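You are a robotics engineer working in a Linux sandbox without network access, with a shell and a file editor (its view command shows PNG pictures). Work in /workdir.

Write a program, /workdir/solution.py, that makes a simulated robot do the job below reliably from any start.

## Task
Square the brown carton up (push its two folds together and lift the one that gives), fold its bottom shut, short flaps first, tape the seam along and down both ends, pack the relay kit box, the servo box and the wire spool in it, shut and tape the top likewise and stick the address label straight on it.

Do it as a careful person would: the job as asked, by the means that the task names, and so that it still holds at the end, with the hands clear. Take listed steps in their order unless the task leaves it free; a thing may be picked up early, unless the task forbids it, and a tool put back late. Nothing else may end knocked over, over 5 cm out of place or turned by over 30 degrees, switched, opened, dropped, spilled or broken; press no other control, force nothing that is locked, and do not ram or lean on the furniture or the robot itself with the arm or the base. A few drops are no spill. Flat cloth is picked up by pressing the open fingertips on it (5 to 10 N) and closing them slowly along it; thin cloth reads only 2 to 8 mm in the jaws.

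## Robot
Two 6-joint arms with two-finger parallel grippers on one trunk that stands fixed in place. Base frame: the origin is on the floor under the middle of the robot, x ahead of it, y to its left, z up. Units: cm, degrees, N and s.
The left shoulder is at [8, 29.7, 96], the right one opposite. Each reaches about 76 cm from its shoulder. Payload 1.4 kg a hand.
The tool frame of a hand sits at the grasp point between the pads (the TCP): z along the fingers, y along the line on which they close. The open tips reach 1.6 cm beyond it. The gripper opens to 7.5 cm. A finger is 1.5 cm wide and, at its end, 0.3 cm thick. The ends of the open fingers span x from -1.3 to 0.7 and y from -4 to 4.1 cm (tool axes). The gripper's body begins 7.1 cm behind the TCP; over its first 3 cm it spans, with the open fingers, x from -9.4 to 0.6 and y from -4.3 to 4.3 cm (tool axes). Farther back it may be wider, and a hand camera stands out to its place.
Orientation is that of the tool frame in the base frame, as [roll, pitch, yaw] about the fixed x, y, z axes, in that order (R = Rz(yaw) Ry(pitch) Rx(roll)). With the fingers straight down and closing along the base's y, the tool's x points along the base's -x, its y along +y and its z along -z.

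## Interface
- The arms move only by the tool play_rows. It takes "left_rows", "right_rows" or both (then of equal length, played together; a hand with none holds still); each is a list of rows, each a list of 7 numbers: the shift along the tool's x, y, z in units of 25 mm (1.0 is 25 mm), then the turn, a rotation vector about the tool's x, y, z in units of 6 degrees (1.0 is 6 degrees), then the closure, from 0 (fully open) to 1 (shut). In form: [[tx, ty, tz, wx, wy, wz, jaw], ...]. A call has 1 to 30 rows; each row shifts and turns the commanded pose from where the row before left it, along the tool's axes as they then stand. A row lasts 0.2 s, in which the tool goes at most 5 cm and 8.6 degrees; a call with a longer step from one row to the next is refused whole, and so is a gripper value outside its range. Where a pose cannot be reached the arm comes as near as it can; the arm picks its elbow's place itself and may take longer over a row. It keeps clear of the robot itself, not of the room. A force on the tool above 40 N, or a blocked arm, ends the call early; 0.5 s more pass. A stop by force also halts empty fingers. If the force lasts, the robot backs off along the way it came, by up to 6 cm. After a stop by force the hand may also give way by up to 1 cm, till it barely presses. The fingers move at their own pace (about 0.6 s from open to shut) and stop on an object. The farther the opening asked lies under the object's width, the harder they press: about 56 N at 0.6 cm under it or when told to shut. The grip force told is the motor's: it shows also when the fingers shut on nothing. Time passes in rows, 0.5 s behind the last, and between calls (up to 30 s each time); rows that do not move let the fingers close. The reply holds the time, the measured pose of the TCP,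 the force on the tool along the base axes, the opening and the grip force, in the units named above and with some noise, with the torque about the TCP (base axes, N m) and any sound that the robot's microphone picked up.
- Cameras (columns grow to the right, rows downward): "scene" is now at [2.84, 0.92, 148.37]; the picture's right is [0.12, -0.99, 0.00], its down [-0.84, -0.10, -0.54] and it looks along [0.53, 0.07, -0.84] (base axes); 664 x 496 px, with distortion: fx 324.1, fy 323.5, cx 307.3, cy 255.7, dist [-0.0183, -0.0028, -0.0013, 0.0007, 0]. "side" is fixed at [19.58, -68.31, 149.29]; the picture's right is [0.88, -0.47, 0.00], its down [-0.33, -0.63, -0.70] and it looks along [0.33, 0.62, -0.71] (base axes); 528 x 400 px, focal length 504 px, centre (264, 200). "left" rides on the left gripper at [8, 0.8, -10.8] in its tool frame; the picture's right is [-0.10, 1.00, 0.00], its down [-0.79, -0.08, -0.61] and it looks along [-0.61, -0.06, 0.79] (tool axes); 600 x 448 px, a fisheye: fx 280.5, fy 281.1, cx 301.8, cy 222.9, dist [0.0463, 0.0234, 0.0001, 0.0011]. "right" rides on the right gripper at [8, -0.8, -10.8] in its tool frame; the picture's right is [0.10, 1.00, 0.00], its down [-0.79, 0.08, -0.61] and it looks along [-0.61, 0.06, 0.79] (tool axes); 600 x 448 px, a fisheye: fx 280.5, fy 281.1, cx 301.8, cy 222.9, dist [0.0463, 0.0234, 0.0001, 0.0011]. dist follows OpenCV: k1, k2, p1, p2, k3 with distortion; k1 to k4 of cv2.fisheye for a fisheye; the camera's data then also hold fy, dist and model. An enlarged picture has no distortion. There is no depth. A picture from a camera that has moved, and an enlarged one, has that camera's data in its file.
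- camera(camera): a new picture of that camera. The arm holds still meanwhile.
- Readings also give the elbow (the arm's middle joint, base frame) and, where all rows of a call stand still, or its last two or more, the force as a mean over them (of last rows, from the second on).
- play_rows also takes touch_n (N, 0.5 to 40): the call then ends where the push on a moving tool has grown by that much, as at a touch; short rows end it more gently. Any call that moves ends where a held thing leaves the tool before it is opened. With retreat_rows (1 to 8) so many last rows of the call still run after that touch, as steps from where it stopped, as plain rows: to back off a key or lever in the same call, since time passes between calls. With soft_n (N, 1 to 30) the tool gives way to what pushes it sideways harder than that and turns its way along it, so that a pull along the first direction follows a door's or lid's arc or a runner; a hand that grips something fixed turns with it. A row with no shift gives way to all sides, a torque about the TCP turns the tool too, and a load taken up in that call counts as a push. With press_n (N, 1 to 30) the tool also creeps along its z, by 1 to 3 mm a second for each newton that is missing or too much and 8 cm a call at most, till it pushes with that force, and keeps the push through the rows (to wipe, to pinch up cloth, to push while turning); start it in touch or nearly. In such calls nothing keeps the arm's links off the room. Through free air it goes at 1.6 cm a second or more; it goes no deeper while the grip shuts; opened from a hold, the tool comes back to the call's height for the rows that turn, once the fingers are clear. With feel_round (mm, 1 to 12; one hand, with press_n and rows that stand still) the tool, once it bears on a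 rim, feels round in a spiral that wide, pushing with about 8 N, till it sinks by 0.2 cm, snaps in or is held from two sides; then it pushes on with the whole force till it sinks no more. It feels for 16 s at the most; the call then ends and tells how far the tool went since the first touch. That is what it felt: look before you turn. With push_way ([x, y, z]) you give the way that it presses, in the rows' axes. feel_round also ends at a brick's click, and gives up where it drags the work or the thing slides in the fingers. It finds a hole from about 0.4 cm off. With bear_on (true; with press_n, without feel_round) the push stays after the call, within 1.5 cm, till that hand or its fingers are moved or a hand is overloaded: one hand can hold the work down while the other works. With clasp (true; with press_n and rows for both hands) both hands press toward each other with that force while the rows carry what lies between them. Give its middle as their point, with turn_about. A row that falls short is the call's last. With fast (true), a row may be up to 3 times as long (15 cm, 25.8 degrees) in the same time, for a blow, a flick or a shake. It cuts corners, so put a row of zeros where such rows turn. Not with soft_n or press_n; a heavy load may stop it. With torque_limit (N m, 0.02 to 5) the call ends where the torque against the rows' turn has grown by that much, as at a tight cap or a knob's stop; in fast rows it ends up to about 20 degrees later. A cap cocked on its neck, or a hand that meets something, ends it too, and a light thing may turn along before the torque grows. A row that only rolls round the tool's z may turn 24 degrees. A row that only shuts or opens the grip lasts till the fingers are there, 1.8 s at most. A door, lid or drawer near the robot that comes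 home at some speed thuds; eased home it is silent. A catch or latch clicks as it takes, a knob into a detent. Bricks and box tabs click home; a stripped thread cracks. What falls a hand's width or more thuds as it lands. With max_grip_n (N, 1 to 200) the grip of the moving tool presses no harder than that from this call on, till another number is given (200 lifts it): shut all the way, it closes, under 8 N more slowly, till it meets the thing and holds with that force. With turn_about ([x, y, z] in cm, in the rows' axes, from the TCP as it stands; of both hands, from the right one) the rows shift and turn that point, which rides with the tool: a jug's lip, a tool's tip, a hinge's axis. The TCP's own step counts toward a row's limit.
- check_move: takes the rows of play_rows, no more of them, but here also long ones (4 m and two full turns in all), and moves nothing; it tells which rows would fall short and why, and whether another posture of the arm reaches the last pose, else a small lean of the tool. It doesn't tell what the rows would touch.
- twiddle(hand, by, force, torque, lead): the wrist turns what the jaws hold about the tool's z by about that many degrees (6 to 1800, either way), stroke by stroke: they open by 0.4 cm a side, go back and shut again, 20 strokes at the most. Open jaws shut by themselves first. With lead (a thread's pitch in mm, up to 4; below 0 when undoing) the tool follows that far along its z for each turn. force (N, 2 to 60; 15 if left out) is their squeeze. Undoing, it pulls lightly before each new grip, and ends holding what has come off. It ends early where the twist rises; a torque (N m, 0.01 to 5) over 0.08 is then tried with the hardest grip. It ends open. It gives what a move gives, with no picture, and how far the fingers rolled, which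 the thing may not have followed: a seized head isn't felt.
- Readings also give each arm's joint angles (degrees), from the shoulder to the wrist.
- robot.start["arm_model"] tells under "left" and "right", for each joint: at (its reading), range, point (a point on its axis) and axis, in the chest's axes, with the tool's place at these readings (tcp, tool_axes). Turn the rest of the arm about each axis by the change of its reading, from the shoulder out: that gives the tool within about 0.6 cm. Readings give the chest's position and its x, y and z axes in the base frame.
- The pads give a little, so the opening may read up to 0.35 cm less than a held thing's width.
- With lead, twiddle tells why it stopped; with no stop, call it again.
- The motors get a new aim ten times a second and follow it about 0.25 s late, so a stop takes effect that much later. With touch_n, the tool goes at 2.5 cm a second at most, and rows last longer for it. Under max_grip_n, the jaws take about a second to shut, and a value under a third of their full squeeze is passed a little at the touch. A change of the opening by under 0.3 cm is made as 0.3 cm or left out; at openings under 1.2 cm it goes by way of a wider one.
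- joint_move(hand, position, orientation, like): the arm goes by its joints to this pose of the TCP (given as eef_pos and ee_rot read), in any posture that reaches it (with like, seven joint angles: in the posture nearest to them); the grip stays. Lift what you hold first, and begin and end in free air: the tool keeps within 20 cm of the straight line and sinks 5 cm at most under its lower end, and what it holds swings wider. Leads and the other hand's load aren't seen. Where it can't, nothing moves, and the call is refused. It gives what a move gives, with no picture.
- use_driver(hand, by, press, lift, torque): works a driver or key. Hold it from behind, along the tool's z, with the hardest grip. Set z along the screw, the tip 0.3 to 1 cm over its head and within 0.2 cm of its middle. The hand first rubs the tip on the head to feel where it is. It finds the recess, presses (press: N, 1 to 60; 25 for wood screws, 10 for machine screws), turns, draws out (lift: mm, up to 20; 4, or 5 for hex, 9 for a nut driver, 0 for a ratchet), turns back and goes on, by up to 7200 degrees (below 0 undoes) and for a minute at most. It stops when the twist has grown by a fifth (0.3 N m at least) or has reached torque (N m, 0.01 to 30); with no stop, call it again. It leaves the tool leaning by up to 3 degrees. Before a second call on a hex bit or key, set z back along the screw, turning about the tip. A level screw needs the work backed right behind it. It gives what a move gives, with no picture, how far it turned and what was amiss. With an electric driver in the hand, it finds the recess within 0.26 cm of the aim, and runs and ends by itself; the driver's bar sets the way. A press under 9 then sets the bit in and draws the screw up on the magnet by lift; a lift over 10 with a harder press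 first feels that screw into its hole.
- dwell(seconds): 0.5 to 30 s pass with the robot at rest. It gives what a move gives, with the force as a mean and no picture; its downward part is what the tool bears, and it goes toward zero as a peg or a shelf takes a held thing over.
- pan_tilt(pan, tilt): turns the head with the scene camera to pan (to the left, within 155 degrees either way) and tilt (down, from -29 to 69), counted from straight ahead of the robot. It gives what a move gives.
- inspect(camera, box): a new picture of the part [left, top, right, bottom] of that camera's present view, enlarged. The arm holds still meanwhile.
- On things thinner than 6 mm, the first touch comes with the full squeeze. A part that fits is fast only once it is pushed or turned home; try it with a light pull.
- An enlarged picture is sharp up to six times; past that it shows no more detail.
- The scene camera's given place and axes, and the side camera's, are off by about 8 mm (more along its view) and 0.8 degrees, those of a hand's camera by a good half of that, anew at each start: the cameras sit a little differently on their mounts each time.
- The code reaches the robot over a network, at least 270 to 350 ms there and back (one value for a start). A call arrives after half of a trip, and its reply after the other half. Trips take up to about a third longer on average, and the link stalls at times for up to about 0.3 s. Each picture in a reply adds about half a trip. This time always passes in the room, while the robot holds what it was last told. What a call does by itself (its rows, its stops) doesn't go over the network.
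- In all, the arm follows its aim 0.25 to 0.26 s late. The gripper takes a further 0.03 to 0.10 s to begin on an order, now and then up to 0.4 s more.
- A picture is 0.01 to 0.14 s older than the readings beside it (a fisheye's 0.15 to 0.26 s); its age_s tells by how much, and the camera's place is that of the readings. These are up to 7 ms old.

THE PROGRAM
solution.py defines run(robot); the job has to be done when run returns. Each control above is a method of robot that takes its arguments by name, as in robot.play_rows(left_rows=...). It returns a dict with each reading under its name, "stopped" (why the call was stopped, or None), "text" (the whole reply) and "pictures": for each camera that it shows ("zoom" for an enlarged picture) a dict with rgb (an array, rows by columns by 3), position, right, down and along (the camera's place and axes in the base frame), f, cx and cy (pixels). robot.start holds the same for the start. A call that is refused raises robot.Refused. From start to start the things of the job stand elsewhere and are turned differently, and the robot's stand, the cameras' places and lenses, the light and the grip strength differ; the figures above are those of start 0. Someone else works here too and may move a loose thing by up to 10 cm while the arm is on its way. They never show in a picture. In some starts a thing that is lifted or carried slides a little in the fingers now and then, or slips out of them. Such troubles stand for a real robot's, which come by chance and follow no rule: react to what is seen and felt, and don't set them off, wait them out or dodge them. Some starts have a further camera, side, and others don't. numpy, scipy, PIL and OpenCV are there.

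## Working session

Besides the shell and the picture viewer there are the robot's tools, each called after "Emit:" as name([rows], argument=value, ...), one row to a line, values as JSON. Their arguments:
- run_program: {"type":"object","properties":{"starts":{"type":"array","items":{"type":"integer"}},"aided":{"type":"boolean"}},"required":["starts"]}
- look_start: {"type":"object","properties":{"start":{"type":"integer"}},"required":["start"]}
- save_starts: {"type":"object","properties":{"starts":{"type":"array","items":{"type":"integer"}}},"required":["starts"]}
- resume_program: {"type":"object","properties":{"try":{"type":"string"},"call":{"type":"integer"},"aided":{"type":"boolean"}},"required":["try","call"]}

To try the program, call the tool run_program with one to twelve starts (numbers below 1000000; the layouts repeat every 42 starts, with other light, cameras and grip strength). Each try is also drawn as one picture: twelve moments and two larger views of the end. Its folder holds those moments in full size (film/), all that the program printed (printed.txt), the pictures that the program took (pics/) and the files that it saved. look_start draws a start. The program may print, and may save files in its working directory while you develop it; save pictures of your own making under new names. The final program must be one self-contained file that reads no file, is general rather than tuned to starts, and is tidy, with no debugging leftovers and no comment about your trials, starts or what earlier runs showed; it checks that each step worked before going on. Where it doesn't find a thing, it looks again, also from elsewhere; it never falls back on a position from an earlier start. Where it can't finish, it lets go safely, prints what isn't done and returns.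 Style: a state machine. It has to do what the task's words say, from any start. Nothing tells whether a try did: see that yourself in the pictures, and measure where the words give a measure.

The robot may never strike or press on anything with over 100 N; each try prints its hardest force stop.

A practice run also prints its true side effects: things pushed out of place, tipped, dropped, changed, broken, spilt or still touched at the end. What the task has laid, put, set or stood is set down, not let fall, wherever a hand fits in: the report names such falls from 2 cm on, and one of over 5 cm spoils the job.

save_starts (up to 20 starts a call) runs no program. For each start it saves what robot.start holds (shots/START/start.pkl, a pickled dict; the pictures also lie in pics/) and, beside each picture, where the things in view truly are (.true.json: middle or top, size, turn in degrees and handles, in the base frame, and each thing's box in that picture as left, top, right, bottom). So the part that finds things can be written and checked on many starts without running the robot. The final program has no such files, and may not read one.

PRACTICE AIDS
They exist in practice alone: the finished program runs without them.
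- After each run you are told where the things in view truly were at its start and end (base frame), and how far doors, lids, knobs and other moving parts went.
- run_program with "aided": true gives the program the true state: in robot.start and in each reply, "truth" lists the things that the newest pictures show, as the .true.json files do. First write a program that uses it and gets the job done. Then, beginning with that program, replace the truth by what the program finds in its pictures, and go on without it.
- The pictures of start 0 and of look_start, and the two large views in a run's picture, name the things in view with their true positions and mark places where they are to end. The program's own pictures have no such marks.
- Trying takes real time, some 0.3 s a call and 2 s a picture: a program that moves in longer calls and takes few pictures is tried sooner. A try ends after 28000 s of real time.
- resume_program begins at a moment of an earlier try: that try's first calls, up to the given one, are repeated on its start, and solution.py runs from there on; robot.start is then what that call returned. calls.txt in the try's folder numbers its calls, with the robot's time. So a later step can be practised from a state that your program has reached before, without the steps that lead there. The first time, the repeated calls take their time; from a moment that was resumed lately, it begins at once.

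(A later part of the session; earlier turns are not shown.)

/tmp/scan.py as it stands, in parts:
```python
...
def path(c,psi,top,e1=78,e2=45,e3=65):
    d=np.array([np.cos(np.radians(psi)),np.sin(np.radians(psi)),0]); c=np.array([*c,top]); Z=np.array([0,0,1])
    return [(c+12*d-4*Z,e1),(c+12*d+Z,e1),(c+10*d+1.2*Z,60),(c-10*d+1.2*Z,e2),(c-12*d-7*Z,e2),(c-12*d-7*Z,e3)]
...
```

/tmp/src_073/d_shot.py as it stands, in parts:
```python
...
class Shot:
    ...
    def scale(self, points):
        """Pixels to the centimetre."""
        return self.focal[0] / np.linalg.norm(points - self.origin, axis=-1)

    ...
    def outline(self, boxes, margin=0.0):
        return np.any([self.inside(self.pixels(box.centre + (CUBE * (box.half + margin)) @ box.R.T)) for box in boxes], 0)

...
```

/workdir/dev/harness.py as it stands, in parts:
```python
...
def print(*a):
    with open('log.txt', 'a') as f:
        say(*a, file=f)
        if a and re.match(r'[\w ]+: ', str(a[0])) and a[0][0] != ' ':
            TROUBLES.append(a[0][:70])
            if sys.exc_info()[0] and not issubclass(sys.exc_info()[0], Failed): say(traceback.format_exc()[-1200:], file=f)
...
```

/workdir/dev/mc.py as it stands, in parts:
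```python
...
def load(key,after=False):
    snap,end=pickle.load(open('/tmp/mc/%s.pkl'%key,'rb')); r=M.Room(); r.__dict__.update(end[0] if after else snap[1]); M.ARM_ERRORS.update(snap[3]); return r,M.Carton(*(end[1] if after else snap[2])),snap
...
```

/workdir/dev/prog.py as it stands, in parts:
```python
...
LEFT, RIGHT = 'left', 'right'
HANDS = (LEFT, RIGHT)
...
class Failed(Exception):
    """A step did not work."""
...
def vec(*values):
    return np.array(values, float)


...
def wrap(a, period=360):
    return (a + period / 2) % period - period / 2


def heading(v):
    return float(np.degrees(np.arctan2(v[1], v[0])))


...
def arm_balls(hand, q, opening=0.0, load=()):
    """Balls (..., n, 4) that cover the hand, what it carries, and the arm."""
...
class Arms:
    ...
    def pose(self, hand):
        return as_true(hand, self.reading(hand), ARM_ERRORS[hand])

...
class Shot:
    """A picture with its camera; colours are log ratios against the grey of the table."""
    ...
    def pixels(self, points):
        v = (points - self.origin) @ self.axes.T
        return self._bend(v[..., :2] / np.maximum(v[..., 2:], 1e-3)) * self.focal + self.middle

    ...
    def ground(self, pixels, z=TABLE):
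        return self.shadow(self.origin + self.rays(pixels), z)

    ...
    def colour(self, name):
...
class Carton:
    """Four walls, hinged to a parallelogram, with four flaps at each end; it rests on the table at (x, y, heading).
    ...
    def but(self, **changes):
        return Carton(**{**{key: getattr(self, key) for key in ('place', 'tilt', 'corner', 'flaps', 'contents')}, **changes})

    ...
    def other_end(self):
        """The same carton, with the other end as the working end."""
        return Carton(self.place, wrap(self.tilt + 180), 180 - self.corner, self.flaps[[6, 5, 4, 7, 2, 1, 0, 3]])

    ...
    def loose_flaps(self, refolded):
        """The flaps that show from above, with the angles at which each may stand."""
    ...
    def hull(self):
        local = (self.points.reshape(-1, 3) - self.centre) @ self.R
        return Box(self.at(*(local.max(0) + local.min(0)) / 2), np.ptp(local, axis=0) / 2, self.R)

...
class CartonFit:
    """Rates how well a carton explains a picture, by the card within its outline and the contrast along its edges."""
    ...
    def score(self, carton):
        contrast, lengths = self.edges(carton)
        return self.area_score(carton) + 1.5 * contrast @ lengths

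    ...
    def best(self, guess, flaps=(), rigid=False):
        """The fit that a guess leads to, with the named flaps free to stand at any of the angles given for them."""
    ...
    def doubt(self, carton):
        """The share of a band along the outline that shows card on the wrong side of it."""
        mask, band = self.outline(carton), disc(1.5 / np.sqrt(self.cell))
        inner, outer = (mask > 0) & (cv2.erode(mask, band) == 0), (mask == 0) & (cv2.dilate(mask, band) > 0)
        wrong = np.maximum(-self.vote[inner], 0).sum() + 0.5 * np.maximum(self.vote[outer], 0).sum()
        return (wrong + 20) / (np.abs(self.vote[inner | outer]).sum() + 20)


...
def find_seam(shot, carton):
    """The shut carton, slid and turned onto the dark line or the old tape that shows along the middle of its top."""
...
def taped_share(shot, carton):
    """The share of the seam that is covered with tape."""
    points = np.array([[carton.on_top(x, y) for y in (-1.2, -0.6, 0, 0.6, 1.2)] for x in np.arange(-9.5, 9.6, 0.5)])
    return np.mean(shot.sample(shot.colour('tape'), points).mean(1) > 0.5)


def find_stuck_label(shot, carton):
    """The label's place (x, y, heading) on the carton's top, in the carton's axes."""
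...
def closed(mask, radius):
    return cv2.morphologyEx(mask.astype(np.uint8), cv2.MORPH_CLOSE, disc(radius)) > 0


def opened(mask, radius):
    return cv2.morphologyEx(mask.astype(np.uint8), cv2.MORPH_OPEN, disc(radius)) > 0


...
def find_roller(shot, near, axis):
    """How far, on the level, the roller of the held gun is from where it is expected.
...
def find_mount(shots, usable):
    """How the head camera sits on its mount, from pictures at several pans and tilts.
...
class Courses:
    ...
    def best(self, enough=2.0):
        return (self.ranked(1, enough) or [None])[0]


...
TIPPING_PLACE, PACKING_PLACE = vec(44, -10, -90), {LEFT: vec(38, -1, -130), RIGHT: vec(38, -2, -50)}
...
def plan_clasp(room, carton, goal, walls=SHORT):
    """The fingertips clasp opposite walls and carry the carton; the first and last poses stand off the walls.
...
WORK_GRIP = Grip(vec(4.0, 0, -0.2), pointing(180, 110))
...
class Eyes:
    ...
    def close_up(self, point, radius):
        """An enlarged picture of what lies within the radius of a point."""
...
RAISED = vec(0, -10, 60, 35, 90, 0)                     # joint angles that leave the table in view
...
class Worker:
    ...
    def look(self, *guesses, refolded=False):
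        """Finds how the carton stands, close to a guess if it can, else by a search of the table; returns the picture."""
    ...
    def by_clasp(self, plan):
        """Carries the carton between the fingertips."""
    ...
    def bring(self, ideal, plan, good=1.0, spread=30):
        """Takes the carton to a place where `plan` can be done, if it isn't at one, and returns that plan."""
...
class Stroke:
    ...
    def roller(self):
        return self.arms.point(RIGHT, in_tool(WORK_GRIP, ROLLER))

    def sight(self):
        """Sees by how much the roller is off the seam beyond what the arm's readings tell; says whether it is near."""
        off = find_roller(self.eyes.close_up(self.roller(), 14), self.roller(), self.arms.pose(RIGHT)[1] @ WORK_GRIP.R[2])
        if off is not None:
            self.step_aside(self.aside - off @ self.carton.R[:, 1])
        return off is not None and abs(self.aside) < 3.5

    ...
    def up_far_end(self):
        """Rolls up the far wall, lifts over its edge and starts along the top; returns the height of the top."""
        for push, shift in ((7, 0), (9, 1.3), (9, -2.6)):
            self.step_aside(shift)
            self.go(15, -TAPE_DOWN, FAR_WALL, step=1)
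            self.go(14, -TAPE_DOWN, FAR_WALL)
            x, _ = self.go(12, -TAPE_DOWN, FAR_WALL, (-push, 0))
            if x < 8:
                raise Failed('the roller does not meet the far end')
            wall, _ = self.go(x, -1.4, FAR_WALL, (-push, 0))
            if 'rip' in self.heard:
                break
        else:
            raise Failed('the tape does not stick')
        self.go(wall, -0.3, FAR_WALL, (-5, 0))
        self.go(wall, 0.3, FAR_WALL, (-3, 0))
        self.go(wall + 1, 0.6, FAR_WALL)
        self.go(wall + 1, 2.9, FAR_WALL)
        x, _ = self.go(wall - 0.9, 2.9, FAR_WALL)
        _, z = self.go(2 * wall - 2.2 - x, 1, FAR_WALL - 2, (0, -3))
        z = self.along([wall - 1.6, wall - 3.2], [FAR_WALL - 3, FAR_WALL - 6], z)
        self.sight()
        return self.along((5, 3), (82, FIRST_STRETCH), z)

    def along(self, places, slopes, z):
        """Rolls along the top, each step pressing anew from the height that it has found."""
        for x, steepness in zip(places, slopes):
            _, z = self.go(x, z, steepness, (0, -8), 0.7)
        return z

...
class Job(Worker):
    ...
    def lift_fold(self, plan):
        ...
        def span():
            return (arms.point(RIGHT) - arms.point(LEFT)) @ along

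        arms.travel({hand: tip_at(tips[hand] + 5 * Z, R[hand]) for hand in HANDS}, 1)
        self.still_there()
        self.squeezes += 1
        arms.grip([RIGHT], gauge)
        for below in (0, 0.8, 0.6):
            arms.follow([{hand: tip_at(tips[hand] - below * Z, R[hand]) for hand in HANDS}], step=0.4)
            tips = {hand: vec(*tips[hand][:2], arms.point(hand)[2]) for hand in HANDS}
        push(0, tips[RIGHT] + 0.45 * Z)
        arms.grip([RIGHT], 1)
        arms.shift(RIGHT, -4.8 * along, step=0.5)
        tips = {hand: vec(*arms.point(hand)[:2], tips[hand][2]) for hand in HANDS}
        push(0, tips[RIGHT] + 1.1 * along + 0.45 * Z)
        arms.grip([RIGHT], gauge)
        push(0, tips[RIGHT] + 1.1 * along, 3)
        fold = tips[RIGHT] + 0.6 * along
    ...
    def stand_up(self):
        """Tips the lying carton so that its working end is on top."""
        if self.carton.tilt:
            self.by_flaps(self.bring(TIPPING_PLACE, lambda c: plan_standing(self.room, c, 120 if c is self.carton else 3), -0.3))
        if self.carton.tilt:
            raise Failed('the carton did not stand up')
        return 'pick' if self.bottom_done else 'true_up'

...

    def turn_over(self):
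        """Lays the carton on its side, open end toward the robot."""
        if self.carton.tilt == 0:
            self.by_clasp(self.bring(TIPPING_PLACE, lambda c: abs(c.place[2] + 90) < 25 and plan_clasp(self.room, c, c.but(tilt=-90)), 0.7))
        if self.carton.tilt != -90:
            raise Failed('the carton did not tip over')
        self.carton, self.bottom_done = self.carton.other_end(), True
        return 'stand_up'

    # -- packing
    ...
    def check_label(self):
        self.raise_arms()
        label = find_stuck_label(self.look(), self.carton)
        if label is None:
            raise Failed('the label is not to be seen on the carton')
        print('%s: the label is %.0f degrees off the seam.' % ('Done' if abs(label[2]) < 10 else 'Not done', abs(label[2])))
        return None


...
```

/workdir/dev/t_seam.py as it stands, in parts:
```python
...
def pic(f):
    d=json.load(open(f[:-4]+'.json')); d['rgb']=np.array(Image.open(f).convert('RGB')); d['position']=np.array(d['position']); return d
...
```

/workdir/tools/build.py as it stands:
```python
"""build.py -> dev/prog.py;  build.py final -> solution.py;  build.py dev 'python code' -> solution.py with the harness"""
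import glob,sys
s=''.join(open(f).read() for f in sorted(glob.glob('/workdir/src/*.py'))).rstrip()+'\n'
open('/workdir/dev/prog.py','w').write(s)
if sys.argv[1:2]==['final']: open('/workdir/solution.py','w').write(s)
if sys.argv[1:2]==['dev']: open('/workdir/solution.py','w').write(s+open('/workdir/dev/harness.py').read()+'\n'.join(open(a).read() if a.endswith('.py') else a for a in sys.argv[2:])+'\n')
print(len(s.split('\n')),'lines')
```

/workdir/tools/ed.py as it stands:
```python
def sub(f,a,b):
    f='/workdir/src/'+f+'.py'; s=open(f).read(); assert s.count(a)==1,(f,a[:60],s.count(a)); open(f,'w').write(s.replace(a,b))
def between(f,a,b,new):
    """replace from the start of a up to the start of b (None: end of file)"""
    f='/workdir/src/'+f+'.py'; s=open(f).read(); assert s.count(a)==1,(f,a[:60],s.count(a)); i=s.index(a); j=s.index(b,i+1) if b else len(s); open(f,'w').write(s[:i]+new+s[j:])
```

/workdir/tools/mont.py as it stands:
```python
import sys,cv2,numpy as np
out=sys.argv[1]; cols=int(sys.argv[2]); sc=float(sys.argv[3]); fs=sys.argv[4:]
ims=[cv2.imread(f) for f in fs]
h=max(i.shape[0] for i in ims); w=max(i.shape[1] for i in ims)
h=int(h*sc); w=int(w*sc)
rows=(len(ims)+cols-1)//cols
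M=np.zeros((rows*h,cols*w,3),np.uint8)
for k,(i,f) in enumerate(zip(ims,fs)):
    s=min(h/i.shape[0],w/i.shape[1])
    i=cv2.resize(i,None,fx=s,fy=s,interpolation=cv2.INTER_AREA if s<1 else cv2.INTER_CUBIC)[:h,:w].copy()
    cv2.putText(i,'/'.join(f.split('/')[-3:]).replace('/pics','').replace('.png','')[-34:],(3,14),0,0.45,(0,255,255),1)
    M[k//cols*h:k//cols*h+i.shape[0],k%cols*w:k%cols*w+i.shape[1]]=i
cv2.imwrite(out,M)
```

```bash
cd /workdir; export PYTHONPATH=tools:$PYTHONPATH; python3 - <<'E'
from ed import *
sub('k_job','''    def turn_over(self):
        """Lays the carton on its side, open end toward the robot."""
        if self.carton.tilt == 0:
            self.by_clasp(self.bring(TIPPING_PLACE, lambda c: abs(c.place[2] + 90) < 25 and plan_clasp(self.room, c, c.but(tilt=-90)), 0.7))
        if self.carton.tilt != -90:
            raise Failed('the carton did not tip over')
        self.carton, self.bottom_done = self.carton.other_end(), True
        return 'stand_up'
''','''    def taped_end_up(self):
        return self.carton.tilt == 0 and taped_share(self.look(), self.carton) > 0.4

    def turn_over(self):
        """Lays the carton on its side, open end toward the robot; it may roll on and come to stand on its taped end."""
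        if self.taped_end_up():
            self.by_clasp(self.bring(TIPPING_PLACE, lambda c: abs(c.place[2] + 90) < 25 and plan_clasp(self.room, c, c.but(tilt=-90)), 0.7))
        if self.taped_end_up() or self.carton.tilt > 0:
            raise Failed('the carton did not tip over')
        self.carton = self.carton.other_end() if self.carton.tilt else self.carton.but(flaps=self.carton.flaps[::-1])
        self.bottom_done = True
        return 'stand_up'
''')
sub('k_job','''120 if c is self.carton else 3), -0.3))
        if self.carton.tilt:''','''120 if c is self.carton else 3), -0.3))
        else:
            self.look()
        if self.carton.tilt:''')
sub('j_worker','''    def sight(self):
        """Sees by how much the roller is off the seam beyond what the arm's readings tell; says whether it is near."""
        off = find_roller(self.eyes.close_up(self.roller(), 14), self.roller(), self.arms.pose(RIGHT)[1] @ WORK_GRIP.R[2])
''','''    def sight(self, shut=False):
        """Sees by how much the roller is off the seam beyond what the arm's readings tell; says whether it is near.

        Once the flaps are held shut it also sees the seam itself, for the carton sways under the hands."""
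        shot = self.eyes.close_up(self.roller(), 14)
        self.carton = find_seam(shot, self.carton) if shut else self.carton
        off = find_roller(shot, self.roller(), self.arms.pose(RIGHT)[1] @ WORK_GRIP.R[2])
''')
sub('j_worker','''        self.sight()
        return self.along((5, 3)''','''        self.sight(shut=True)
        return self.along((5, 3)''')
E
python3 tools/build.py; cat dev/t_seam.py | head -30; cat > dev/t_112.py <<'E'
exec(open('/workdir/dev/t_seam.py').read().split('ims=[]')[0])
np.set_printoptions(precision=2)
R='/workdir/runs/075_start112/pics/'
balls=np.vstack([arm_balls(h,RAISED,7.5) for h in HANDS])+vec(0,0,0,.8)
S=[Shot(pic(R+'%03d_scene.png'%k),arms=balls) for k in (4,6,8,10)]; mount=find_mount(S,S[0].free); grey=S[-1].grey
ims=[]
for a,h in ((285,-35),(293,-80),(301,-90),(309,-90),(310,-90),(318,-90)):
    shot=Shot(pic(R+'%03d_zoom.png'%a),mount,grey,balls); cen=np.r_[shot.ground(vec(332,248),83),83]
    fit=CartonFit(shot,cen); 
    gs=[Carton(vec(cen[0],cen[1],h),t,90,f) for t,f in ((0,[90]*4+[0]*4),(-90,[90]*4+[0]*4),(0,[0]*4+[90]*4))]
    cs=[fit.best(g,g.loose_flaps(False)) for g in gs]
    print(a,*['%s s%.0f d%.2f'%(c.place,fit.score(c),fit.doubt(c)) for c in cs],'share',taped_share(shot,cs[0]))
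    im=shot.picture['rgb'][...,::-1].copy(); im[shot.colour('tape')]=(255,0,255)
    for P in cs[0].points: cv2.polylines(im,[cv2.convexHull(shot.pixels(P).astype(np.int32))],True,(0,255,0),1)
    ims.append(cv2.resize(im,None,fx=.6,fy=.6,interpolation=cv2.INTER_AREA))
cv2.imwrite('/workdir/view/m.png',np.vstack([np.hstack(ims[:3]),np.hstack(ims[3:])]))
E
python3 dev/t_112.py
```

```text
2622 lines
import sys,glob,json,os; sys.path.insert(0,'/workdir/dev')
from prog import *
from PIL import Image
np.set_printoptions(precision=1,suppress=True,linewidth=170,legacy='1.25')
def pic(f):
    d=json.load(open(f[:-4]+'.json')); d['rgb']=np.array(Image.open(f).convert('RGB')); d['position']=np.array(d['position']); return d
def sights(run):
    fs=sorted(glob.glob(run+'/pics/*.png')); n=[int(os.path.basename(f)[:3]) for f in fs]; out=[]
    for k in range(3,len(fs)-1):
        if all('zoom' in f for f in fs[k-2:k+2]) and 13<=n[k]-n[k-1]<=26 and n[k+1]-n[k]>28 and n[k-1]-n[k-2]<=3: out.append((fs[k-2],fs[k-1],fs[k],fs[k+1]))
    return out
ims=[]
for run in sorted(glob.glob('/workdir/runs/07[45]_start*'),key=lambda r:int(r.split('start')[1])):
    grey=Shot(pic(run+'/pics/004_scene.png') if os.path.exists(run+'/pics/004_scene.png') else pic(sorted(glob.glob(run+'/pics/*scene.png'))[1])).grey
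    S=sights(run)
    for j,(f1,f2,f,f3) in enumerate(S):
        shot=Shot(pic(f),grey=grey); top=91.9 if j==0 or '110' in run else 84.8
        near=np.r_[shot.ground(vec(shot.width,shot.height)/2,top+1.2),top+1.2]
        def seam(near):
            h,y=grid(np.arange(-70,-20,1.),np.arange(-3,3,.05)); t=np.arange(-2,-7,-.25)
            def line(dy): return shot.sample(shot.light,near-1.2*Z+(np.stack([t+0*y[:,None],y[:,None]+dy+0*t,0*t+0*y[:,None]],-1)@np.swapaxes(rz(h),1,2)))
            sc=np.clip(np.minimum(line(.25),line(-.25))-line(0),0,.3).mean(1); k=sc.argmax(); return h[k],y[k],sc[k]
        h,y,sc=seam(near); off=find_roller(shot,near,-rz(h)@Y)
        if off is None: print(f,'no roller'); continue
        r=near+off; h,y,sc=seam(r)
        print(f[14:],'h %.0f roller-seam %.2f sc %.2f off %s'%(h,-y,sc,off@rz(h)))
        im=shot.picture['rgb'][...,::-1].copy()
        for p,c in ((r,(0,255,0)),(r-1.2*Z,(255,0,0)),(r-1.2*Z+rz(h)@vec(-2,y,0),(0,0,255)),(r-1.2*Z+rz(h)@vec(-7,y,0),(0,0,255))): cv2.circle(im,tuple(shot.pixels(p).astype(int).tolist()),3,c,-1)
        im=cv2.resize(im[150:380,200:450],(200,184)); cv2.putText(im,'%s %.1f'%(f.split('start')[1][:3],-y),(2,14),0,.5,(0,255,255),1); ims.append(im)
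ims+=[ims[0]*0]*(-len(ims)%8); cv2.imwrite('/workdir/view/m.png',np.vstack([np.hstack(ims[k:k+8]) for k in range(0,len(ims),8)]))
285 [ 44.07 -14.09 -41.  ] s571 d0.09 [ 47.22 -11.45 -36.5 ] s501 d0.17 [ 44.32 -14.17 -41.  ] s559 d0.07 share 1.0
293 [ 44.43 -11.82 -65.6 ] s633 d0.08 [ 49.21 -10.61 -66.2 ] s582 d0.11 [ 44.42 -11.83 -65.9 ] s627 d0.07 share 1.0
301 [ 44.78  -8.74 -89.1 ] s631 d0.07 [ 49.3   -8.43 -89.4 ] s604 d0.08 [ 44.74  -8.71 -89.1 ] s630 d0.07 share 1.0
309 [ 43.14  -9.01 -69.5 ] s616 d0.08 [ 47.57  -7.71 -69.5 ] s589 d0.11 [ 42.98  -9.06 -69.5 ] s662 d0.08 share 0.0
310 [ 43.11  -9.06 -69.5 ] s622 d0.08 [ 47.65  -7.67 -69.5 ] s597 d0.11 [ 43.01  -9.1  -69.5 ] s670 d0.08 share 0.0
318 [ 44.54  -8.97 -87.9 ] s587 d0.11 [ 49.12  -8.95 -88.8 ] s584 d0.09 [ 44.34  -8.98 -88.5 ] s643 d0.06 share 0.0
```

View /workdir/view/m.png

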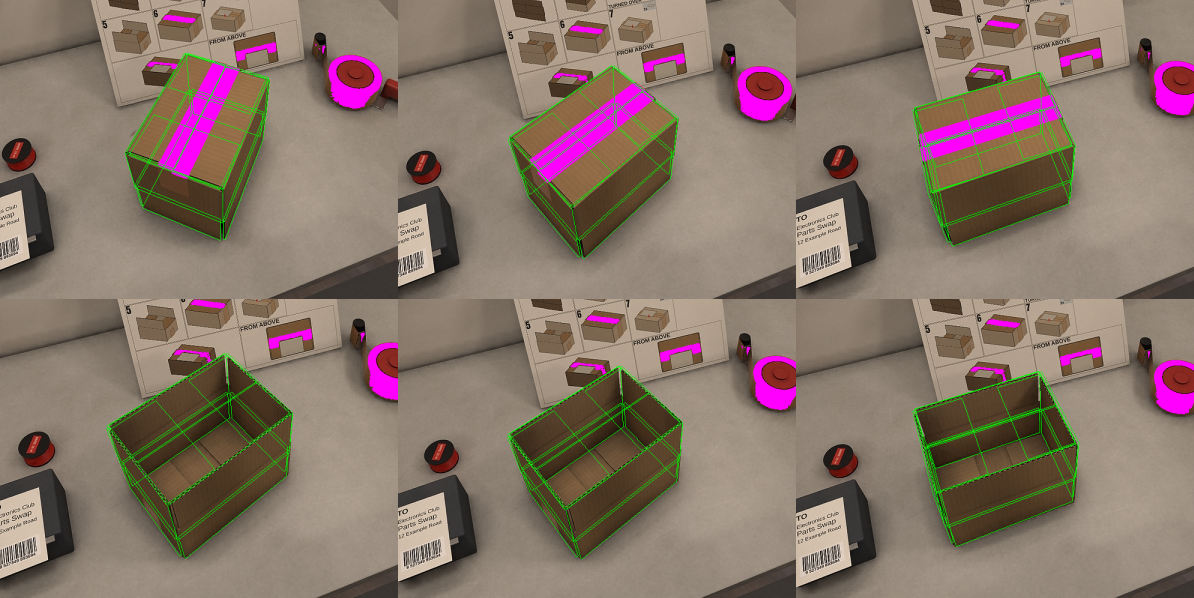

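```bash
cd /workdir; export PYTHONPATH=tools:$PYTHONPATH; python3 - <<'E'
from ed import *
sub('k_job',"for hand in HANDS}], step=0.4)\n            tips =","for hand in HANDS}], step=0.22)\n            tips =")
E
grep -H "Done" runs/07[45]_*/printed.txt | sed 's/runs\///; s/\/printed.txt:Done: the label is//; s/degrees off the seam.//' | tr '\n' ';'; ls runs/075_start117/pics/*.png | tail -8; ls runs/075_start117/film; python3 tools/mont.py view/m.png 3 0.6 $(ls runs/075_start117/pics/*zoom.png | tail -6); sed -n '/^LABEL_BALLS\|^PEEL\|^PINNING\|^LAYING/p' src/h_tools.py; sed -n '/^def plan_label/,$p;' src/h_tools.py | head -5; grep -n "^def \|^[A-Z_, ]* =" src/h_tools.py
```

```text
074_start100 1 ;074_start101 1 ;074_start102 1 ;074_start94 1 ;074_start95 2 ;074_start96 0 ;074_start97 2 ;074_start98 1 ;074_start99 1 ;075_start106 0 ;075_start107 1 ;075_start108 0 ;075_start109 0 ;075_start113 3 ;075_start114 4 ;075_start115 1 ;075_start116 1 ;075_start117 7 ;runs/075_start117/pics/552_right.png
runs/075_start117/pics/562_zoom.png
runs/075_start117/pics/564_scene.png
runs/075_start117/pics/565_zoom.png
runs/075_start117/pics/571_zoom.png
runs/075_start117/pics/573_scene.png
runs/075_start117/pics/574_zoom.png
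runs/075_start117/pics/591_zoom.png
00_0s.png
01_36s.png
02_107s.png
03_208s.png
04_353s.png
05_557s.png
06_736s.png
07_804s.png
08_935s.png
09_1164s.png
10_1371s.png
11_1532s.png
LABEL_BALLS = np.array([(x, y, z, 2.5) for y in (-2, 2) for x, z in ((0, 4), (1, 7), (3, 10))])
LAYING = [(-1.8, 10, 22), (-1.8, 6, 22), (-3, 4, 24), (-3.7, 2, 26), (-3.95, 0.3, 28), (-3.95, 0.9, 28), (-8, 1.5, 28), (-14, 7, 28)]
PINNING = [(4, 5)] * 4 + [(4, 4), (4, 0.3), (4, 0.3), (-4, 0.3)]
def plan_label(room, carton):
    """The peeling whose grip suits the sticking best; the goal is how the hand is turned on the label."""
    plans = []
    for swing, roll in zip(*grid((0, 20, -20, 35, -35, 50, -50), (90, -90))):
        twist, cost = rz(roll) @ ry(swing), abs(swing) / 35
4:WORK_GRIP = Grip(vec(4.0, 0, -0.2), pointing(180, 110))
5:ROLLER, GUN_MIDDLE, GUN_WEIGHT = vec(23.2, -4.57, 0), vec(12.1, 0.7, 0), 4.2
6:GUN_BALLS = np.array([(x, 0, 0, 2) for x in (-4.5, -1.5)] + [(12.9 + 3 * cos(a), 1.45 + 3 * sin(a), 0, 2.9) for a in range(0, 360, 60)]
8:FAR_WALL, FIRST_STRETCH, NEAR_WALL, CUTTING = 92, 78, 27, 56        # how steeply the gun points down
9:TAPE_DOWN = 4.8                                         # how far the roller runs down each end
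10:GUN_COURSE = [(15.5, 5, FAR_WALL), (15.5, -TAPE_DOWN, FAR_WALL), (12, -TAPE_DOWN, FAR_WALL), (12, 1.2, FAR_WALL),
13:SLOTS = {'relay kit box': vec(5.5, 4.2), 'servo box': vec(1.2, -4.3), SPOOL: vec(-2.9, 4.1)}
14:LET_GO, GRASP_X = 0.9, 3.0
15:LABEL_BITE, LABEL_SIDE = 1.7, 2.6
16:LABEL_BALLS = np.array([(x, y, z, 2.5) for y in (-2, 2) for x, z in ((0, 4), (1, 7), (3, 10))])
17:LAYING = [(-1.8, 10, 22), (-1.8, 6, 22), (-3, 4, 24), (-3.7, 2, 26), (-3.95, 0.3, 28), (-3.95, 0.9, 28), (-8, 1.5, 28), (-14, 7, 28)]
18:PINNING = [(4, 5)] * 4 + [(4, 4), (4, 0.3), (4, 0.3), (-4, 0.3)]
21:def in_tool(grip, points):
26:def gun_grasp(place, grip, lift=0.0):
30:def backed(pose, distance):
34:def laden(pose, grip, share=1.0):
39:def one_course(hand, poses, cost=0.0, opening=0.0, load=()):
43:def plan_gun_grasp(room, carton, place, grip):
49:def gun_gap(place, boxes, lift=0.0):
53:def plan_gun_move(room, carton, place, goal):
69:def plan_gun_parking(room, carton):
86:def gun_pose(carton, x, y, z, steepness):
88:    R = carton.R @ ry(steepness) @ rx(90) @ WORK_GRIP.R
92:def plan_tape(room, carton):
100:    R = (shut.R @ pointing(-yaw, pitch))[:, None]
105:    R = (shut.R @ pointing(-yaw, pitch, roll))[:, None]
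117:def item_balls(name):
124:def packed_boxes(carton):
129:def item_grip(name, lean, spin=0, off=0.0):
133:def grip_width(name, grip):
137:def plan_pick(room, carton, name, hand, grip, place=None, tilts=(0, -10, 10)):
141:    R = (rz(yaw) @ grip.R @ rx(tilt))[:, None]
149:def slots_for(carton, name):
158:def plan_put(room, carton, name, hand, grip):
178:def packing_picks(room, carton, name, hand):
185:def plan_item(room, carton, name, hand):
190:def any_picks(room, carton, name, place=None):
198:def plan_nudge(room, carton, name):
203:    R = pointing(yaw, pitch)[:, None]
217:def plan_shift(room, carton, name, packer):
236:def plan_peel(room, carton, twist):
239:    R = (pointing(place[2], pitch) @ twist)[:, None]
246:def plan_stick(room, carton, twist):
250:    R = pointing(yaw, pitch)[:, None]
259:def plan_label(room, carton):
```

View /workdir/view/m.png

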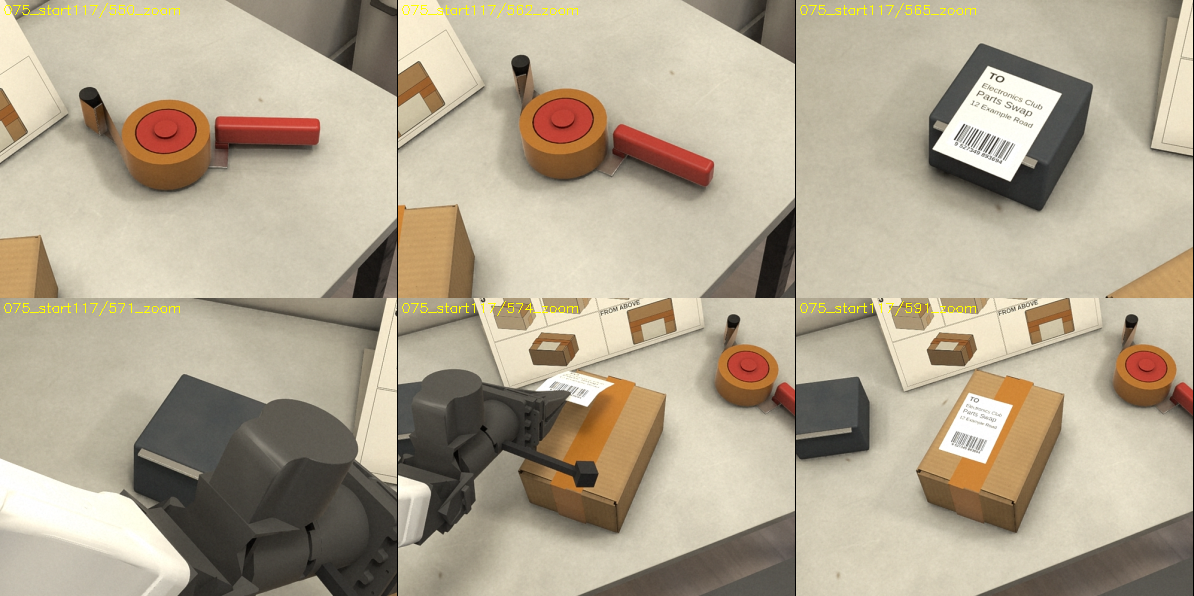

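```bash
cd /workdir; sed -n 236,269p src/h_tools.py; cat > dev/t_lab.py <<'E'
import sys,glob,pickle; sys.path.insert(0,'/workdir/dev')
from prog import *
np.set_printoptions(precision=1,suppress=True,linewidth=170,legacy='1.25')
def every(f):
    with open(f,'rb') as fh:
        while True:
            try: yield pickle.load(fh)
            except EOFError: return
for run in sorted(glob.glob('/workdir/runs/07[123]_*')):
    S=list(every(run+'/state4.pkl'))
    tw=S[-1][1]['label_twist']
    if tw is None: continue
    L=[e for e in every(run+'/looks.pkl') if e[1]=='check_label']
    if not L: continue
    e=L[-1]; pic=dict(e[2]); pic['rgb']=cv2.imdecode(pic['rgb'],1); shot=Shot(pic,e[3],e[4],e[5]); c=Carton(*S[-1][2]); c0=Carton(*e[8])
    roll=np.degrees(np.arctan2(-tw[0,1],tw[1,1])); swing=np.degrees(np.arctan2(-tw[2,0],tw[2,2]))
    pe=[s for s in S if s[8]=='stick'][0]
    print(run[14:],'roll %.0f swing %.0f'%(roll,swing),'label',find_stuck_label(shot,c),'carton turned',wrap(c.place[2]-c0.place[2],180).round(1),'feeder',pe[3]['places']['label'])
E
python3 dev/t_lab.py
```

```text
def plan_peel(room, carton, twist):
    """The left hand takes the label by its free end and lifts it off the feeder."""
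    place, pitch = room.places['label'], vec(22, 27, 32, 17)
    R = (pointing(place[2], pitch) @ twist)[:, None]
    way = np.array([(-5.5, 0, 1.5), (-2.7, 0, 0), (0, 0, 0), (-1, 0, 1), (-4, 0, 4), (-7, 0, 9)])
    tips = placed(way + vec(LABEL_BITE - LABEL[0], 0, FEED_HEIGHT - 0.2), place)
    courses = Courses(LEFT, tips - R @ TIP, R, np.abs(pitch - 22) / 30, 5)
    return courses.clear(room.boxes() + [carton.hull()], part=BEYOND_FINGERS).clear(room.solids('label')[:1], part=FINGERS).best()


def plan_stick(room, carton, twist):
    """The left hand lays the label along the carton's top, where the right fingertip pins it."""
    boxes, plans = room.boxes() + [carton.hull()], []
    yaw, pitch = grid(range(-30, 121, 15), range(35, 81, 15))
    R = pointing(yaw, pitch)[:, None]
    for y in (LABEL_SIDE, -LABEL_SIDE):
        lay = one_course(LEFT, [tip_at(carton.on_top(x, y, z), carton.R @ pointing(0, slope) @ twist) for x, z, slope in LAYING], 0, 1.2)
        tips = np.array([carton.on_top(x, y, z) for x, z in PINNING])
        pin = Courses(RIGHT, tips - R @ TIP, R, (80 - pitch) / 200)
        plans.append(best_pair(*[courses.clear(boxes, part=BEYOND_FINGERS) for courses in (lay, pin)], 12))
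    return top(plans)


def plan_label(room, carton):
    """The peeling whose grip suits the sticking best; the goal is how the hand is turned on the label."""
    plans = []
    for swing, roll in zip(*grid((0, 20, -20, 35, -35, 50, -50), (90, -90))):
        twist, cost = rz(roll) @ ry(swing), abs(swing) / 35
        if not plans or 2 - cost > top(plans).score:
            plan = weakest(plan_peel(room, carton, twist), lambda: plan_stick(room, carton, twist))
            plans += [plan._replace(score=plan.score - cost, goal=twist)] if plan else []
    return top(plans)


071_start19 roll -90 swing -0 label [-0.1  2.5  0.6] carton turned 0.0 feeder [ 58.8  21.1 -24.7]
071_start7 roll -90 swing -0 label [-0.5  3.8 -0.4] carton turned 0.9 feeder [55.6 12.5  0.9]
072_start16 roll 90 swing -0 label [-0.4  3.4  1.9] carton turned 0.0 feeder [56.2 15.4 10. ]
072_start17 roll -90 swing -0 label [ 0.  -2.4 -0.4] carton turned 0.3 feeder [58.8 16.  -6.9]
072_start30 roll -90 swing -0 label [-0.3  2.5  0.3] carton turned -0.6 feeder [55.4 12.3  0.9]
072_start32 roll 90 swing -0 label [0.  3.6 1.1] carton turned 0.6 feeder [63.2 26.4 17.1]
072_start33 roll -90 swing -0 label [-0.6  2.8  3. ] carton turned -0.6 feeder [ 60.1  12.4 -12.2]
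072_start35 roll 90 swing -0 label [-0.3  2.2 -0.3] carton turned 0.0 feeder [ 59.8  15.3 -34.9]
072_start37 roll 90 swing -0 label [-0.6 -2.2  0.8] carton turned -5.7 feeder [67.   9.6  5.6]
072_start40 roll 90 swing 50 label [-0.2 -2.7  0.7] carton turned -3.0 feeder [ 45.5  28.9 -11.5]
073_start0 roll -90 swing -0 label [-0.2 -2.4 -0.8] carton turned 0.0 feeder [56.9 16.8  0.6]
073_start1 roll 90 swing -0 label [-0.   3.3  1.2] carton turned 0.6 feeder [60.2 17.9  1.2]
073_start2 roll 90 swing -0 label [-0.4 -2.3  0.3] carton turned -0.6 feeder [70.4 13.3 23.3]
073_start21 roll -90 swing -0 label [-0.5  3.3 -1. ] carton turned 0.0 feeder [ 59.9 -23.6 -34.9]
073_start23 roll -90 swing -0 label [-0.7 -2.4  0.2] carton turned 0.0 feeder [50.6 12.6  0.9]
073_start25 roll -90 swing -0 label [0.2 3.1 6.8] carton turned 0.0 feeder [60.6 17.6  0.8]
073_start3 roll 90 swing -0 label [-0.4  2.5  0.2] carton turned 0.0 feeder [64.5  8.5 11. ]
073_start34 roll 90 swing -0 label [-0.2  3.7  0. ] carton turned 0.0 feeder [60.6 12.5  1. ]
073_start36 roll 90 swing -0 label [ 0.  -2.6  1.1] carton turned -0.6 feeder [ 67.1  12.9 -39.4]
073_start39 roll 90 swing -0 label [-0.6  2.5 -0.3] carton turned 0.0 feeder [55.5 12.3  0.9]
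073_start41 roll 90 swing -0 label [-0.3  2.  -0.8] carton turned 0.0 feeder [ 60.3  14.5 -28.8]
```

```bash
cd /workdir; cat > dev/t_lab2.py <<'E'
exec(open('/workdir/dev/t_lab.py').read().split('for run in')[0])
ims=[]
for run in ['073_start25','072_start33','072_start16','073_start0','073_start21','073_start39']:
    run='/workdir/runs/'+run
    S=list(every(run+'/state4.pkl')); tw=S[-1][1]['label_twist']
    L=[e for e in every(run+'/looks.pkl') if e[1] in('peel','stick','check_label') and e[0]=='zoom']
    print(run[14:],[s for s in S if s[8]=='stick'][0][3]['places']['label'])
    for e in L:
        t=[v for k,v in e[9].items() if 'label' in k and 'printer' not in k and 'feeder' not in k]
        R=e[7]['left'][1]@tw.T
        if e is L[0] and '25' in run: print(t)
        if e[1]!='peel' or e is L[0]: print('  ',e[1],e[10]['n'],[(np.array(v.get('centre')),v.get('yaw'),v.get('tilt')) for v in t],'hand %.1f roll %.1f'%(heading(R[:,2]),np.degrees(np.arcsin(R[2,1]))),'carton',e[8][0],'w',e[10]['opening']['left'])
    e=[e for e in L if e[1]=='stick'][-1]; im=cv2.imdecode(e[2]['rgb'],1)[...,::-1]; ims.append(im[60:360,120:520])
cv2.imwrite('/workdir/view/m.png',np.vstack([np.hstack(ims[:3]),np.hstack(ims[3:])]))
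E
python3 dev/t_lab2.py
```

```text
073_start25 [60.6 17.6  0.8]
[{'name': 'address label', 'centre': [60.5, 17.5, 81.5], 'size': [7.6, 11.4, 0.0], 'yaw': -90.0, 'tilt': 0, 'foot_top_z': [81.4, 81.6]}]
   peel 588 [(array([60.5, 17.5, 81.5]), -90.0, 0)] hand -0.4 roll 84.6 carton [ 44.4 -12.8 -43.7] w 0.0
   stick 595 [(array([ 47.1, -11.5,  92.3]), -133.0, 38)] hand -43.3 roll -0.3 carton [ 44.4 -12.8 -43.7] w 0.0
   stick 598 [(array([ 47.2, -11.6,  92.3]), -133.0, 37)] hand -43.3 roll -0.3 carton [ 44.4 -12.8 -43.7] w 0.0
   check_label 613 [(array([ 46.1, -10.7,  84.5]), -134.0, 0)] hand -0.1 roll 84.5 carton [ 44.4 -12.8 -43.7] w 1.25
072_start33 [ 60.1  12.4 -12.2]
   peel 598 [(array([60. , 12.4, 81.5]), -102.0, 0)] hand -0.2 roll 84.5 carton [ 44.2 -12.5 -44.9] w 0.0
   stick 605 [(array([ 46.7, -10.9,  92.7]), -134.0, 39)] hand -44.8 roll -0.5 carton [ 44.2 -12.5 -44.9] w 0.03
   stick 608 [(array([ 46.7, -11. ,  92.7]), -134.0, 37)] hand -44.8 roll -0.5 carton [ 44.2 -12.5 -44.9] w 0.03
   check_label 623 [(array([ 45.6, -10.2,  84.5]), -134.0, 0)] hand -0.3 roll 84.6 carton [ 44.2 -12.5 -44.9] w 1.28
072_start16 [56.2 15.4 10. ]
   peel 570 [(array([56.2, 15.6, 81.5]), -80.0, 0)] hand -0.2 roll -84.9 carton [ 44.1 -12.5 -43.1] w 0.0
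   stick 577 [(array([ 46.5, -10.8,  92.2]), -133.0, 38)] hand -42.9 roll -0.3 carton [ 44.1 -12.5 -43.1] w 0.02
   stick 580 [(array([ 46.6, -10.8,  92.3]), -133.0, 36)] hand -42.9 roll -0.3 carton [ 44.1 -12.5 -43.1] w 0.02
   check_label 595 [(array([ 45.9, -10. ,  84.5]), -133.0, 0)] hand 0.2 roll -84.5 carton [ 44.1 -12.5 -43.1] w 1.18
073_start0 [56.9 16.8  0.6]
   peel 585 [(array([56.9, 17. , 81.5]), -90.0, 0)] hand -0.1 roll 85.5 carton [ 45.6 -12.3 -42.2] w 0.0
   stick 592 [(array([ 44.9, -14.6,  91.9]), -132.0, 38)] hand -41.6 roll -0.1 carton [ 45.6 -12.3 -42.2] w 0.03
   stick 595 [(array([ 44.9, -14.7,  91.9]), -133.0, 37)] hand -41.6 roll -0.1 carton [ 45.6 -12.3 -42.2] w 0.03
   check_label 610 [(array([ 44. , -13.7,  84.5]), -133.0, 0)] hand 0.2 roll 84.7 carton [ 45.6 -12.3 -42.2] w 1.15
073_start21 [ 59.9 -23.6 -34.9]
   peel 782 [(array([ 60.2, -23.6,  81.5]), -125.0, 0)] hand -0.2 roll 85.4 carton [ 40.8 -24.7 -41.2] w 0.0
   stick 789 [(array([ 43.9, -23.4,  92. ]), -131.0, 38)] hand -40.5 roll -0.0 carton [ 40.8 -24.7 -41.2] w 0.0
   stick 790 [(array([ 43.9, -23.4,  92. ]), -131.0, 38)] hand -40.5 roll -0.0 carton [ 40.8 -24.7 -41.2] w 0.0
   check_label 815 [(array([ 43. , -22.3,  84.6]), -131.0, 1)] hand 0.5 roll 84.1 carton [ 40.8 -24.7 -41.2] w 1.16
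073_start39 [55.5 12.3  0.9]
   peel 629 [(array([55.5, 12.5, 81.5]), -90.0, 0)] hand -0.3 roll -84.5 carton [ 44.4 -12.7 -43.4] w 0.0
   stick 636 [(array([ 46.6, -11.1,  92.4]), -133.0, 39)] hand -42.6 roll 0.0 carton [ 44.4 -12.7 -43.4] w 0.02
   stick 639 [(array([ 46.7, -11.2,  92.4]), -133.0, 37)] hand -42.6 roll 0.0 carton [ 44.4 -12.7 -43.4] w 0.02
   check_label 661 [(array([ 45.8, -10.2,  84.5]), -134.0, 0)] hand 0.7 roll -84.0 carton [ 44.4 -12.7 -43.4] w 1.25
```

View /workdir/view/m.png

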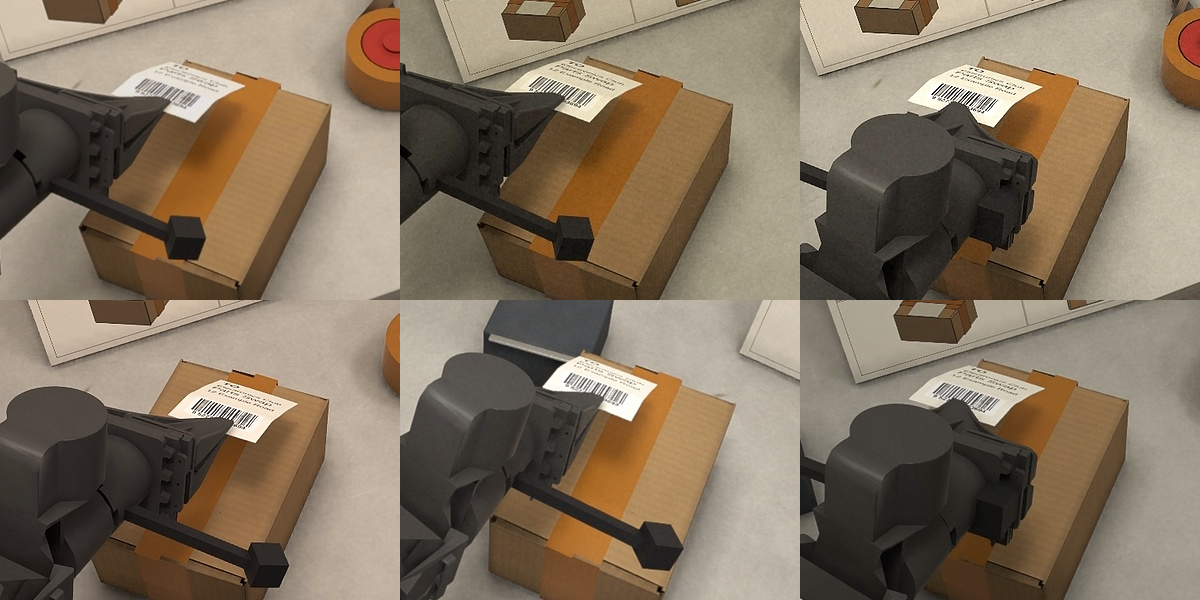

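```bash
cd /workdir; sed -n '/def outline/,/^class\|^def [a-z]/p' src/d_shot.py | head -75; cat > dev/t_lab3.py <<'E'
exec(open('/workdir/dev/t_lab.py').read().split('for run in')[0])
ims=[]
for run in ['073_start25','072_start33','072_start16']:
    run='/workdir/runs/'+run
    S=list(every(run+'/state4.pkl'))
    e=[e for e in every(run+'/looks.pkl') if e[1]=='check_label'][-1]; pic=dict(e[2]); pic['rgb']=cv2.imdecode(pic['rgb'],1); shot=Shot(pic,e[3],e[4],e[5]); c=Carton(*S[-1][2])
    radius = 0.45 * shot.scale(c.centre)
    paper = shot.outline([c.hull()]) & (shot.red - shot.blue < 0.22) & (shot.light > -0.3)
    m=opened(closed(paper, radius), 2 * radius)
    im=pic['rgb'][...,::-1].copy(); im[m>0]=im[m>0]//2+np.array([120,0,0],np.uint8); ims.append(im[60:360,120:520]); print(find_stuck_label(shot,c))
cv2.imwrite('/workdir/view/m.png',np.hstack(ims))
E
python3 dev/t_lab3.py
```

```text
    def outline(self, boxes, margin=0.0):
        return np.any([self.inside(self.pixels(box.centre + (CUBE * (box.half + margin)) @ box.R.T)) for box in boxes], 0)

    def rim(self, points, count):
        """Points along the outline of a convex shape, and the directions out of it."""
        corners = points[cv2.convexHull(self.shadow(points).astype(np.float32), returnPoints=False)[:, 0]]
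        way = np.r_[0, np.cumsum(np.linalg.norm(np.roll(corners, -1, 0) - corners, axis=1))]
        rim = np.stack([np.interp(np.linspace(0, way[-1], count + 1)[1:], way, np.r_[c, c[0]]) for c in corners.T], -1)
        out = unit(np.cross(np.roll(rim, -1, 0) - np.roll(rim, 1, 0), rim - self.origin))
        return rim, out * np.sign(((rim - rim.mean(0)) * out).sum())

    def hides(self, box, point):
        return box.distance(point + np.linspace(0, 1, 60)[:, None] * (self.origin - point)).min() < 4

    def covered(self, balls):
        mask = np.zeros((self.height, self.width), np.uint8)
        balls = balls[(balls[:, :3] - self.origin) @ self.axes[2] > 8]
        for pixel, radius in zip(self.pixels(balls[:, :3]), 1.15 * balls[:, 3] * self.scale(balls[:, :3])):
            cv2.circle(mask, (int(pixel[0]), int(pixel[1])), int(radius), 1, -1)
        return mask > 0

    def behind_plate(self):
        v, u = np.mgrid[:self.height:4, :self.width:4]
        x, y = np.moveaxis(self.ground(np.stack([u, v], -1) + 1.5, PLATE.centre[2] + PLATE.half[2]), -1, 0)
        inside = np.minimum(PLATE.half[0] + 1.1 - x, PLATE.half[1] + 1 - np.abs(y)).astype(np.float32)
        return (cv2.resize(inside, None, fx=4, fy=4)[:self.height, :self.width] > 0) & (self.origin[0] < PLATE.half[0])

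    def colour(self, name):
        r, b, light = self.red, self.blue, self.light
        if name == 'card':
            return (r > 0.07) & (r < 0.28) & (r - b > 0.25) & (b > -0.45) & (b < -0.8 * r) & (light < 0.1)
        if name == 'tape':
            return (r > 0.26) & (b < -0.4) & (b > -1.0) & (r < 0.6)
        if name == 'red':
            return (r > 0.42) & (b > -0.3 * r - 0.1)
        if name == 'yellow':
            return (b < -0.5) & (r < 0.23)
        if name == 'blue':
            return b - r > 0.5
        if name == 'dark':
            return (light < -0.7) & (r - b < 0.2)
        return (np.abs(r) < 0.08) & (np.abs(b) < 0.12) & (light > -0.35)

    def blobs(self, mask, least, most, z=TABLE):
        """Outlines (in pixels) of the patches whose hulls cover so many square centimetres at the level z."""
        found = []
        for contour in cv2.findContours(mask.astype(np.uint8), cv2.RETR_EXTERNAL, cv2.CHAIN_APPROX_SIMPLE)[0]:
            if cv2.contourArea(contour) > 12:
                pixels = contour[:, 0].astype(float)
                ground = self.ground(pixels, z)
                size = cv2.contourArea(cv2.convexHull(ground.astype(np.float32)))
                if least < size < most and np.linalg.norm(ground.mean(0)) < 100:
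                    found.append((size, pixels))
        return [pixels for _, pixels in sorted(found, key=lambda blob: -blob[0])]

    def misfit(self, outline, points):
        """By how much the points stand out beyond an outline, in each direction."""
        grown = 0.5 / self.scale(points.mean(0))
        return (self.shadow(points) @ DIRECTIONS).max(0) - (self.ground(outline) @ DIRECTIONS).max(0) - grown

    def fit(self, outline, shape, headings):
        """The place (x, y, heading) at which a convex shape has this outline, and the misfit left.

        On sides where the outline ends at the robot, the shape may reach farther."""
        extents = self.ground(outline) @ DIRECTIONS
        seen = extents.max(0) + 0.5 / self.scale(np.r_[self.ground(outline).mean(0), TABLE])
        middle = self.ground((outline.min(0) + outline.max(0)) / 2, TABLE + shape[:, 2].mean())
        u, v = outline[extents.argmax(0)].astype(int).T
        cut = cv2.erode(self.free.astype(np.uint8), disc(2))[v, u] == 0
        most = np.where(cut & (cut.mean() < 0.45), 0, np.inf)

        def misfit(place):
            return np.minimum((self.shadow(placed(shape, place)) @ DIRECTIONS).max(0) - seen, most)

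        starts = [np.r_[middle - (rz(a) @ shape.mean(0))[:2], a] for a in headings]
[0.2 3.1 6.8]
[-0.6  2.8  3. ]
[-0.4  3.4  1.9]
```

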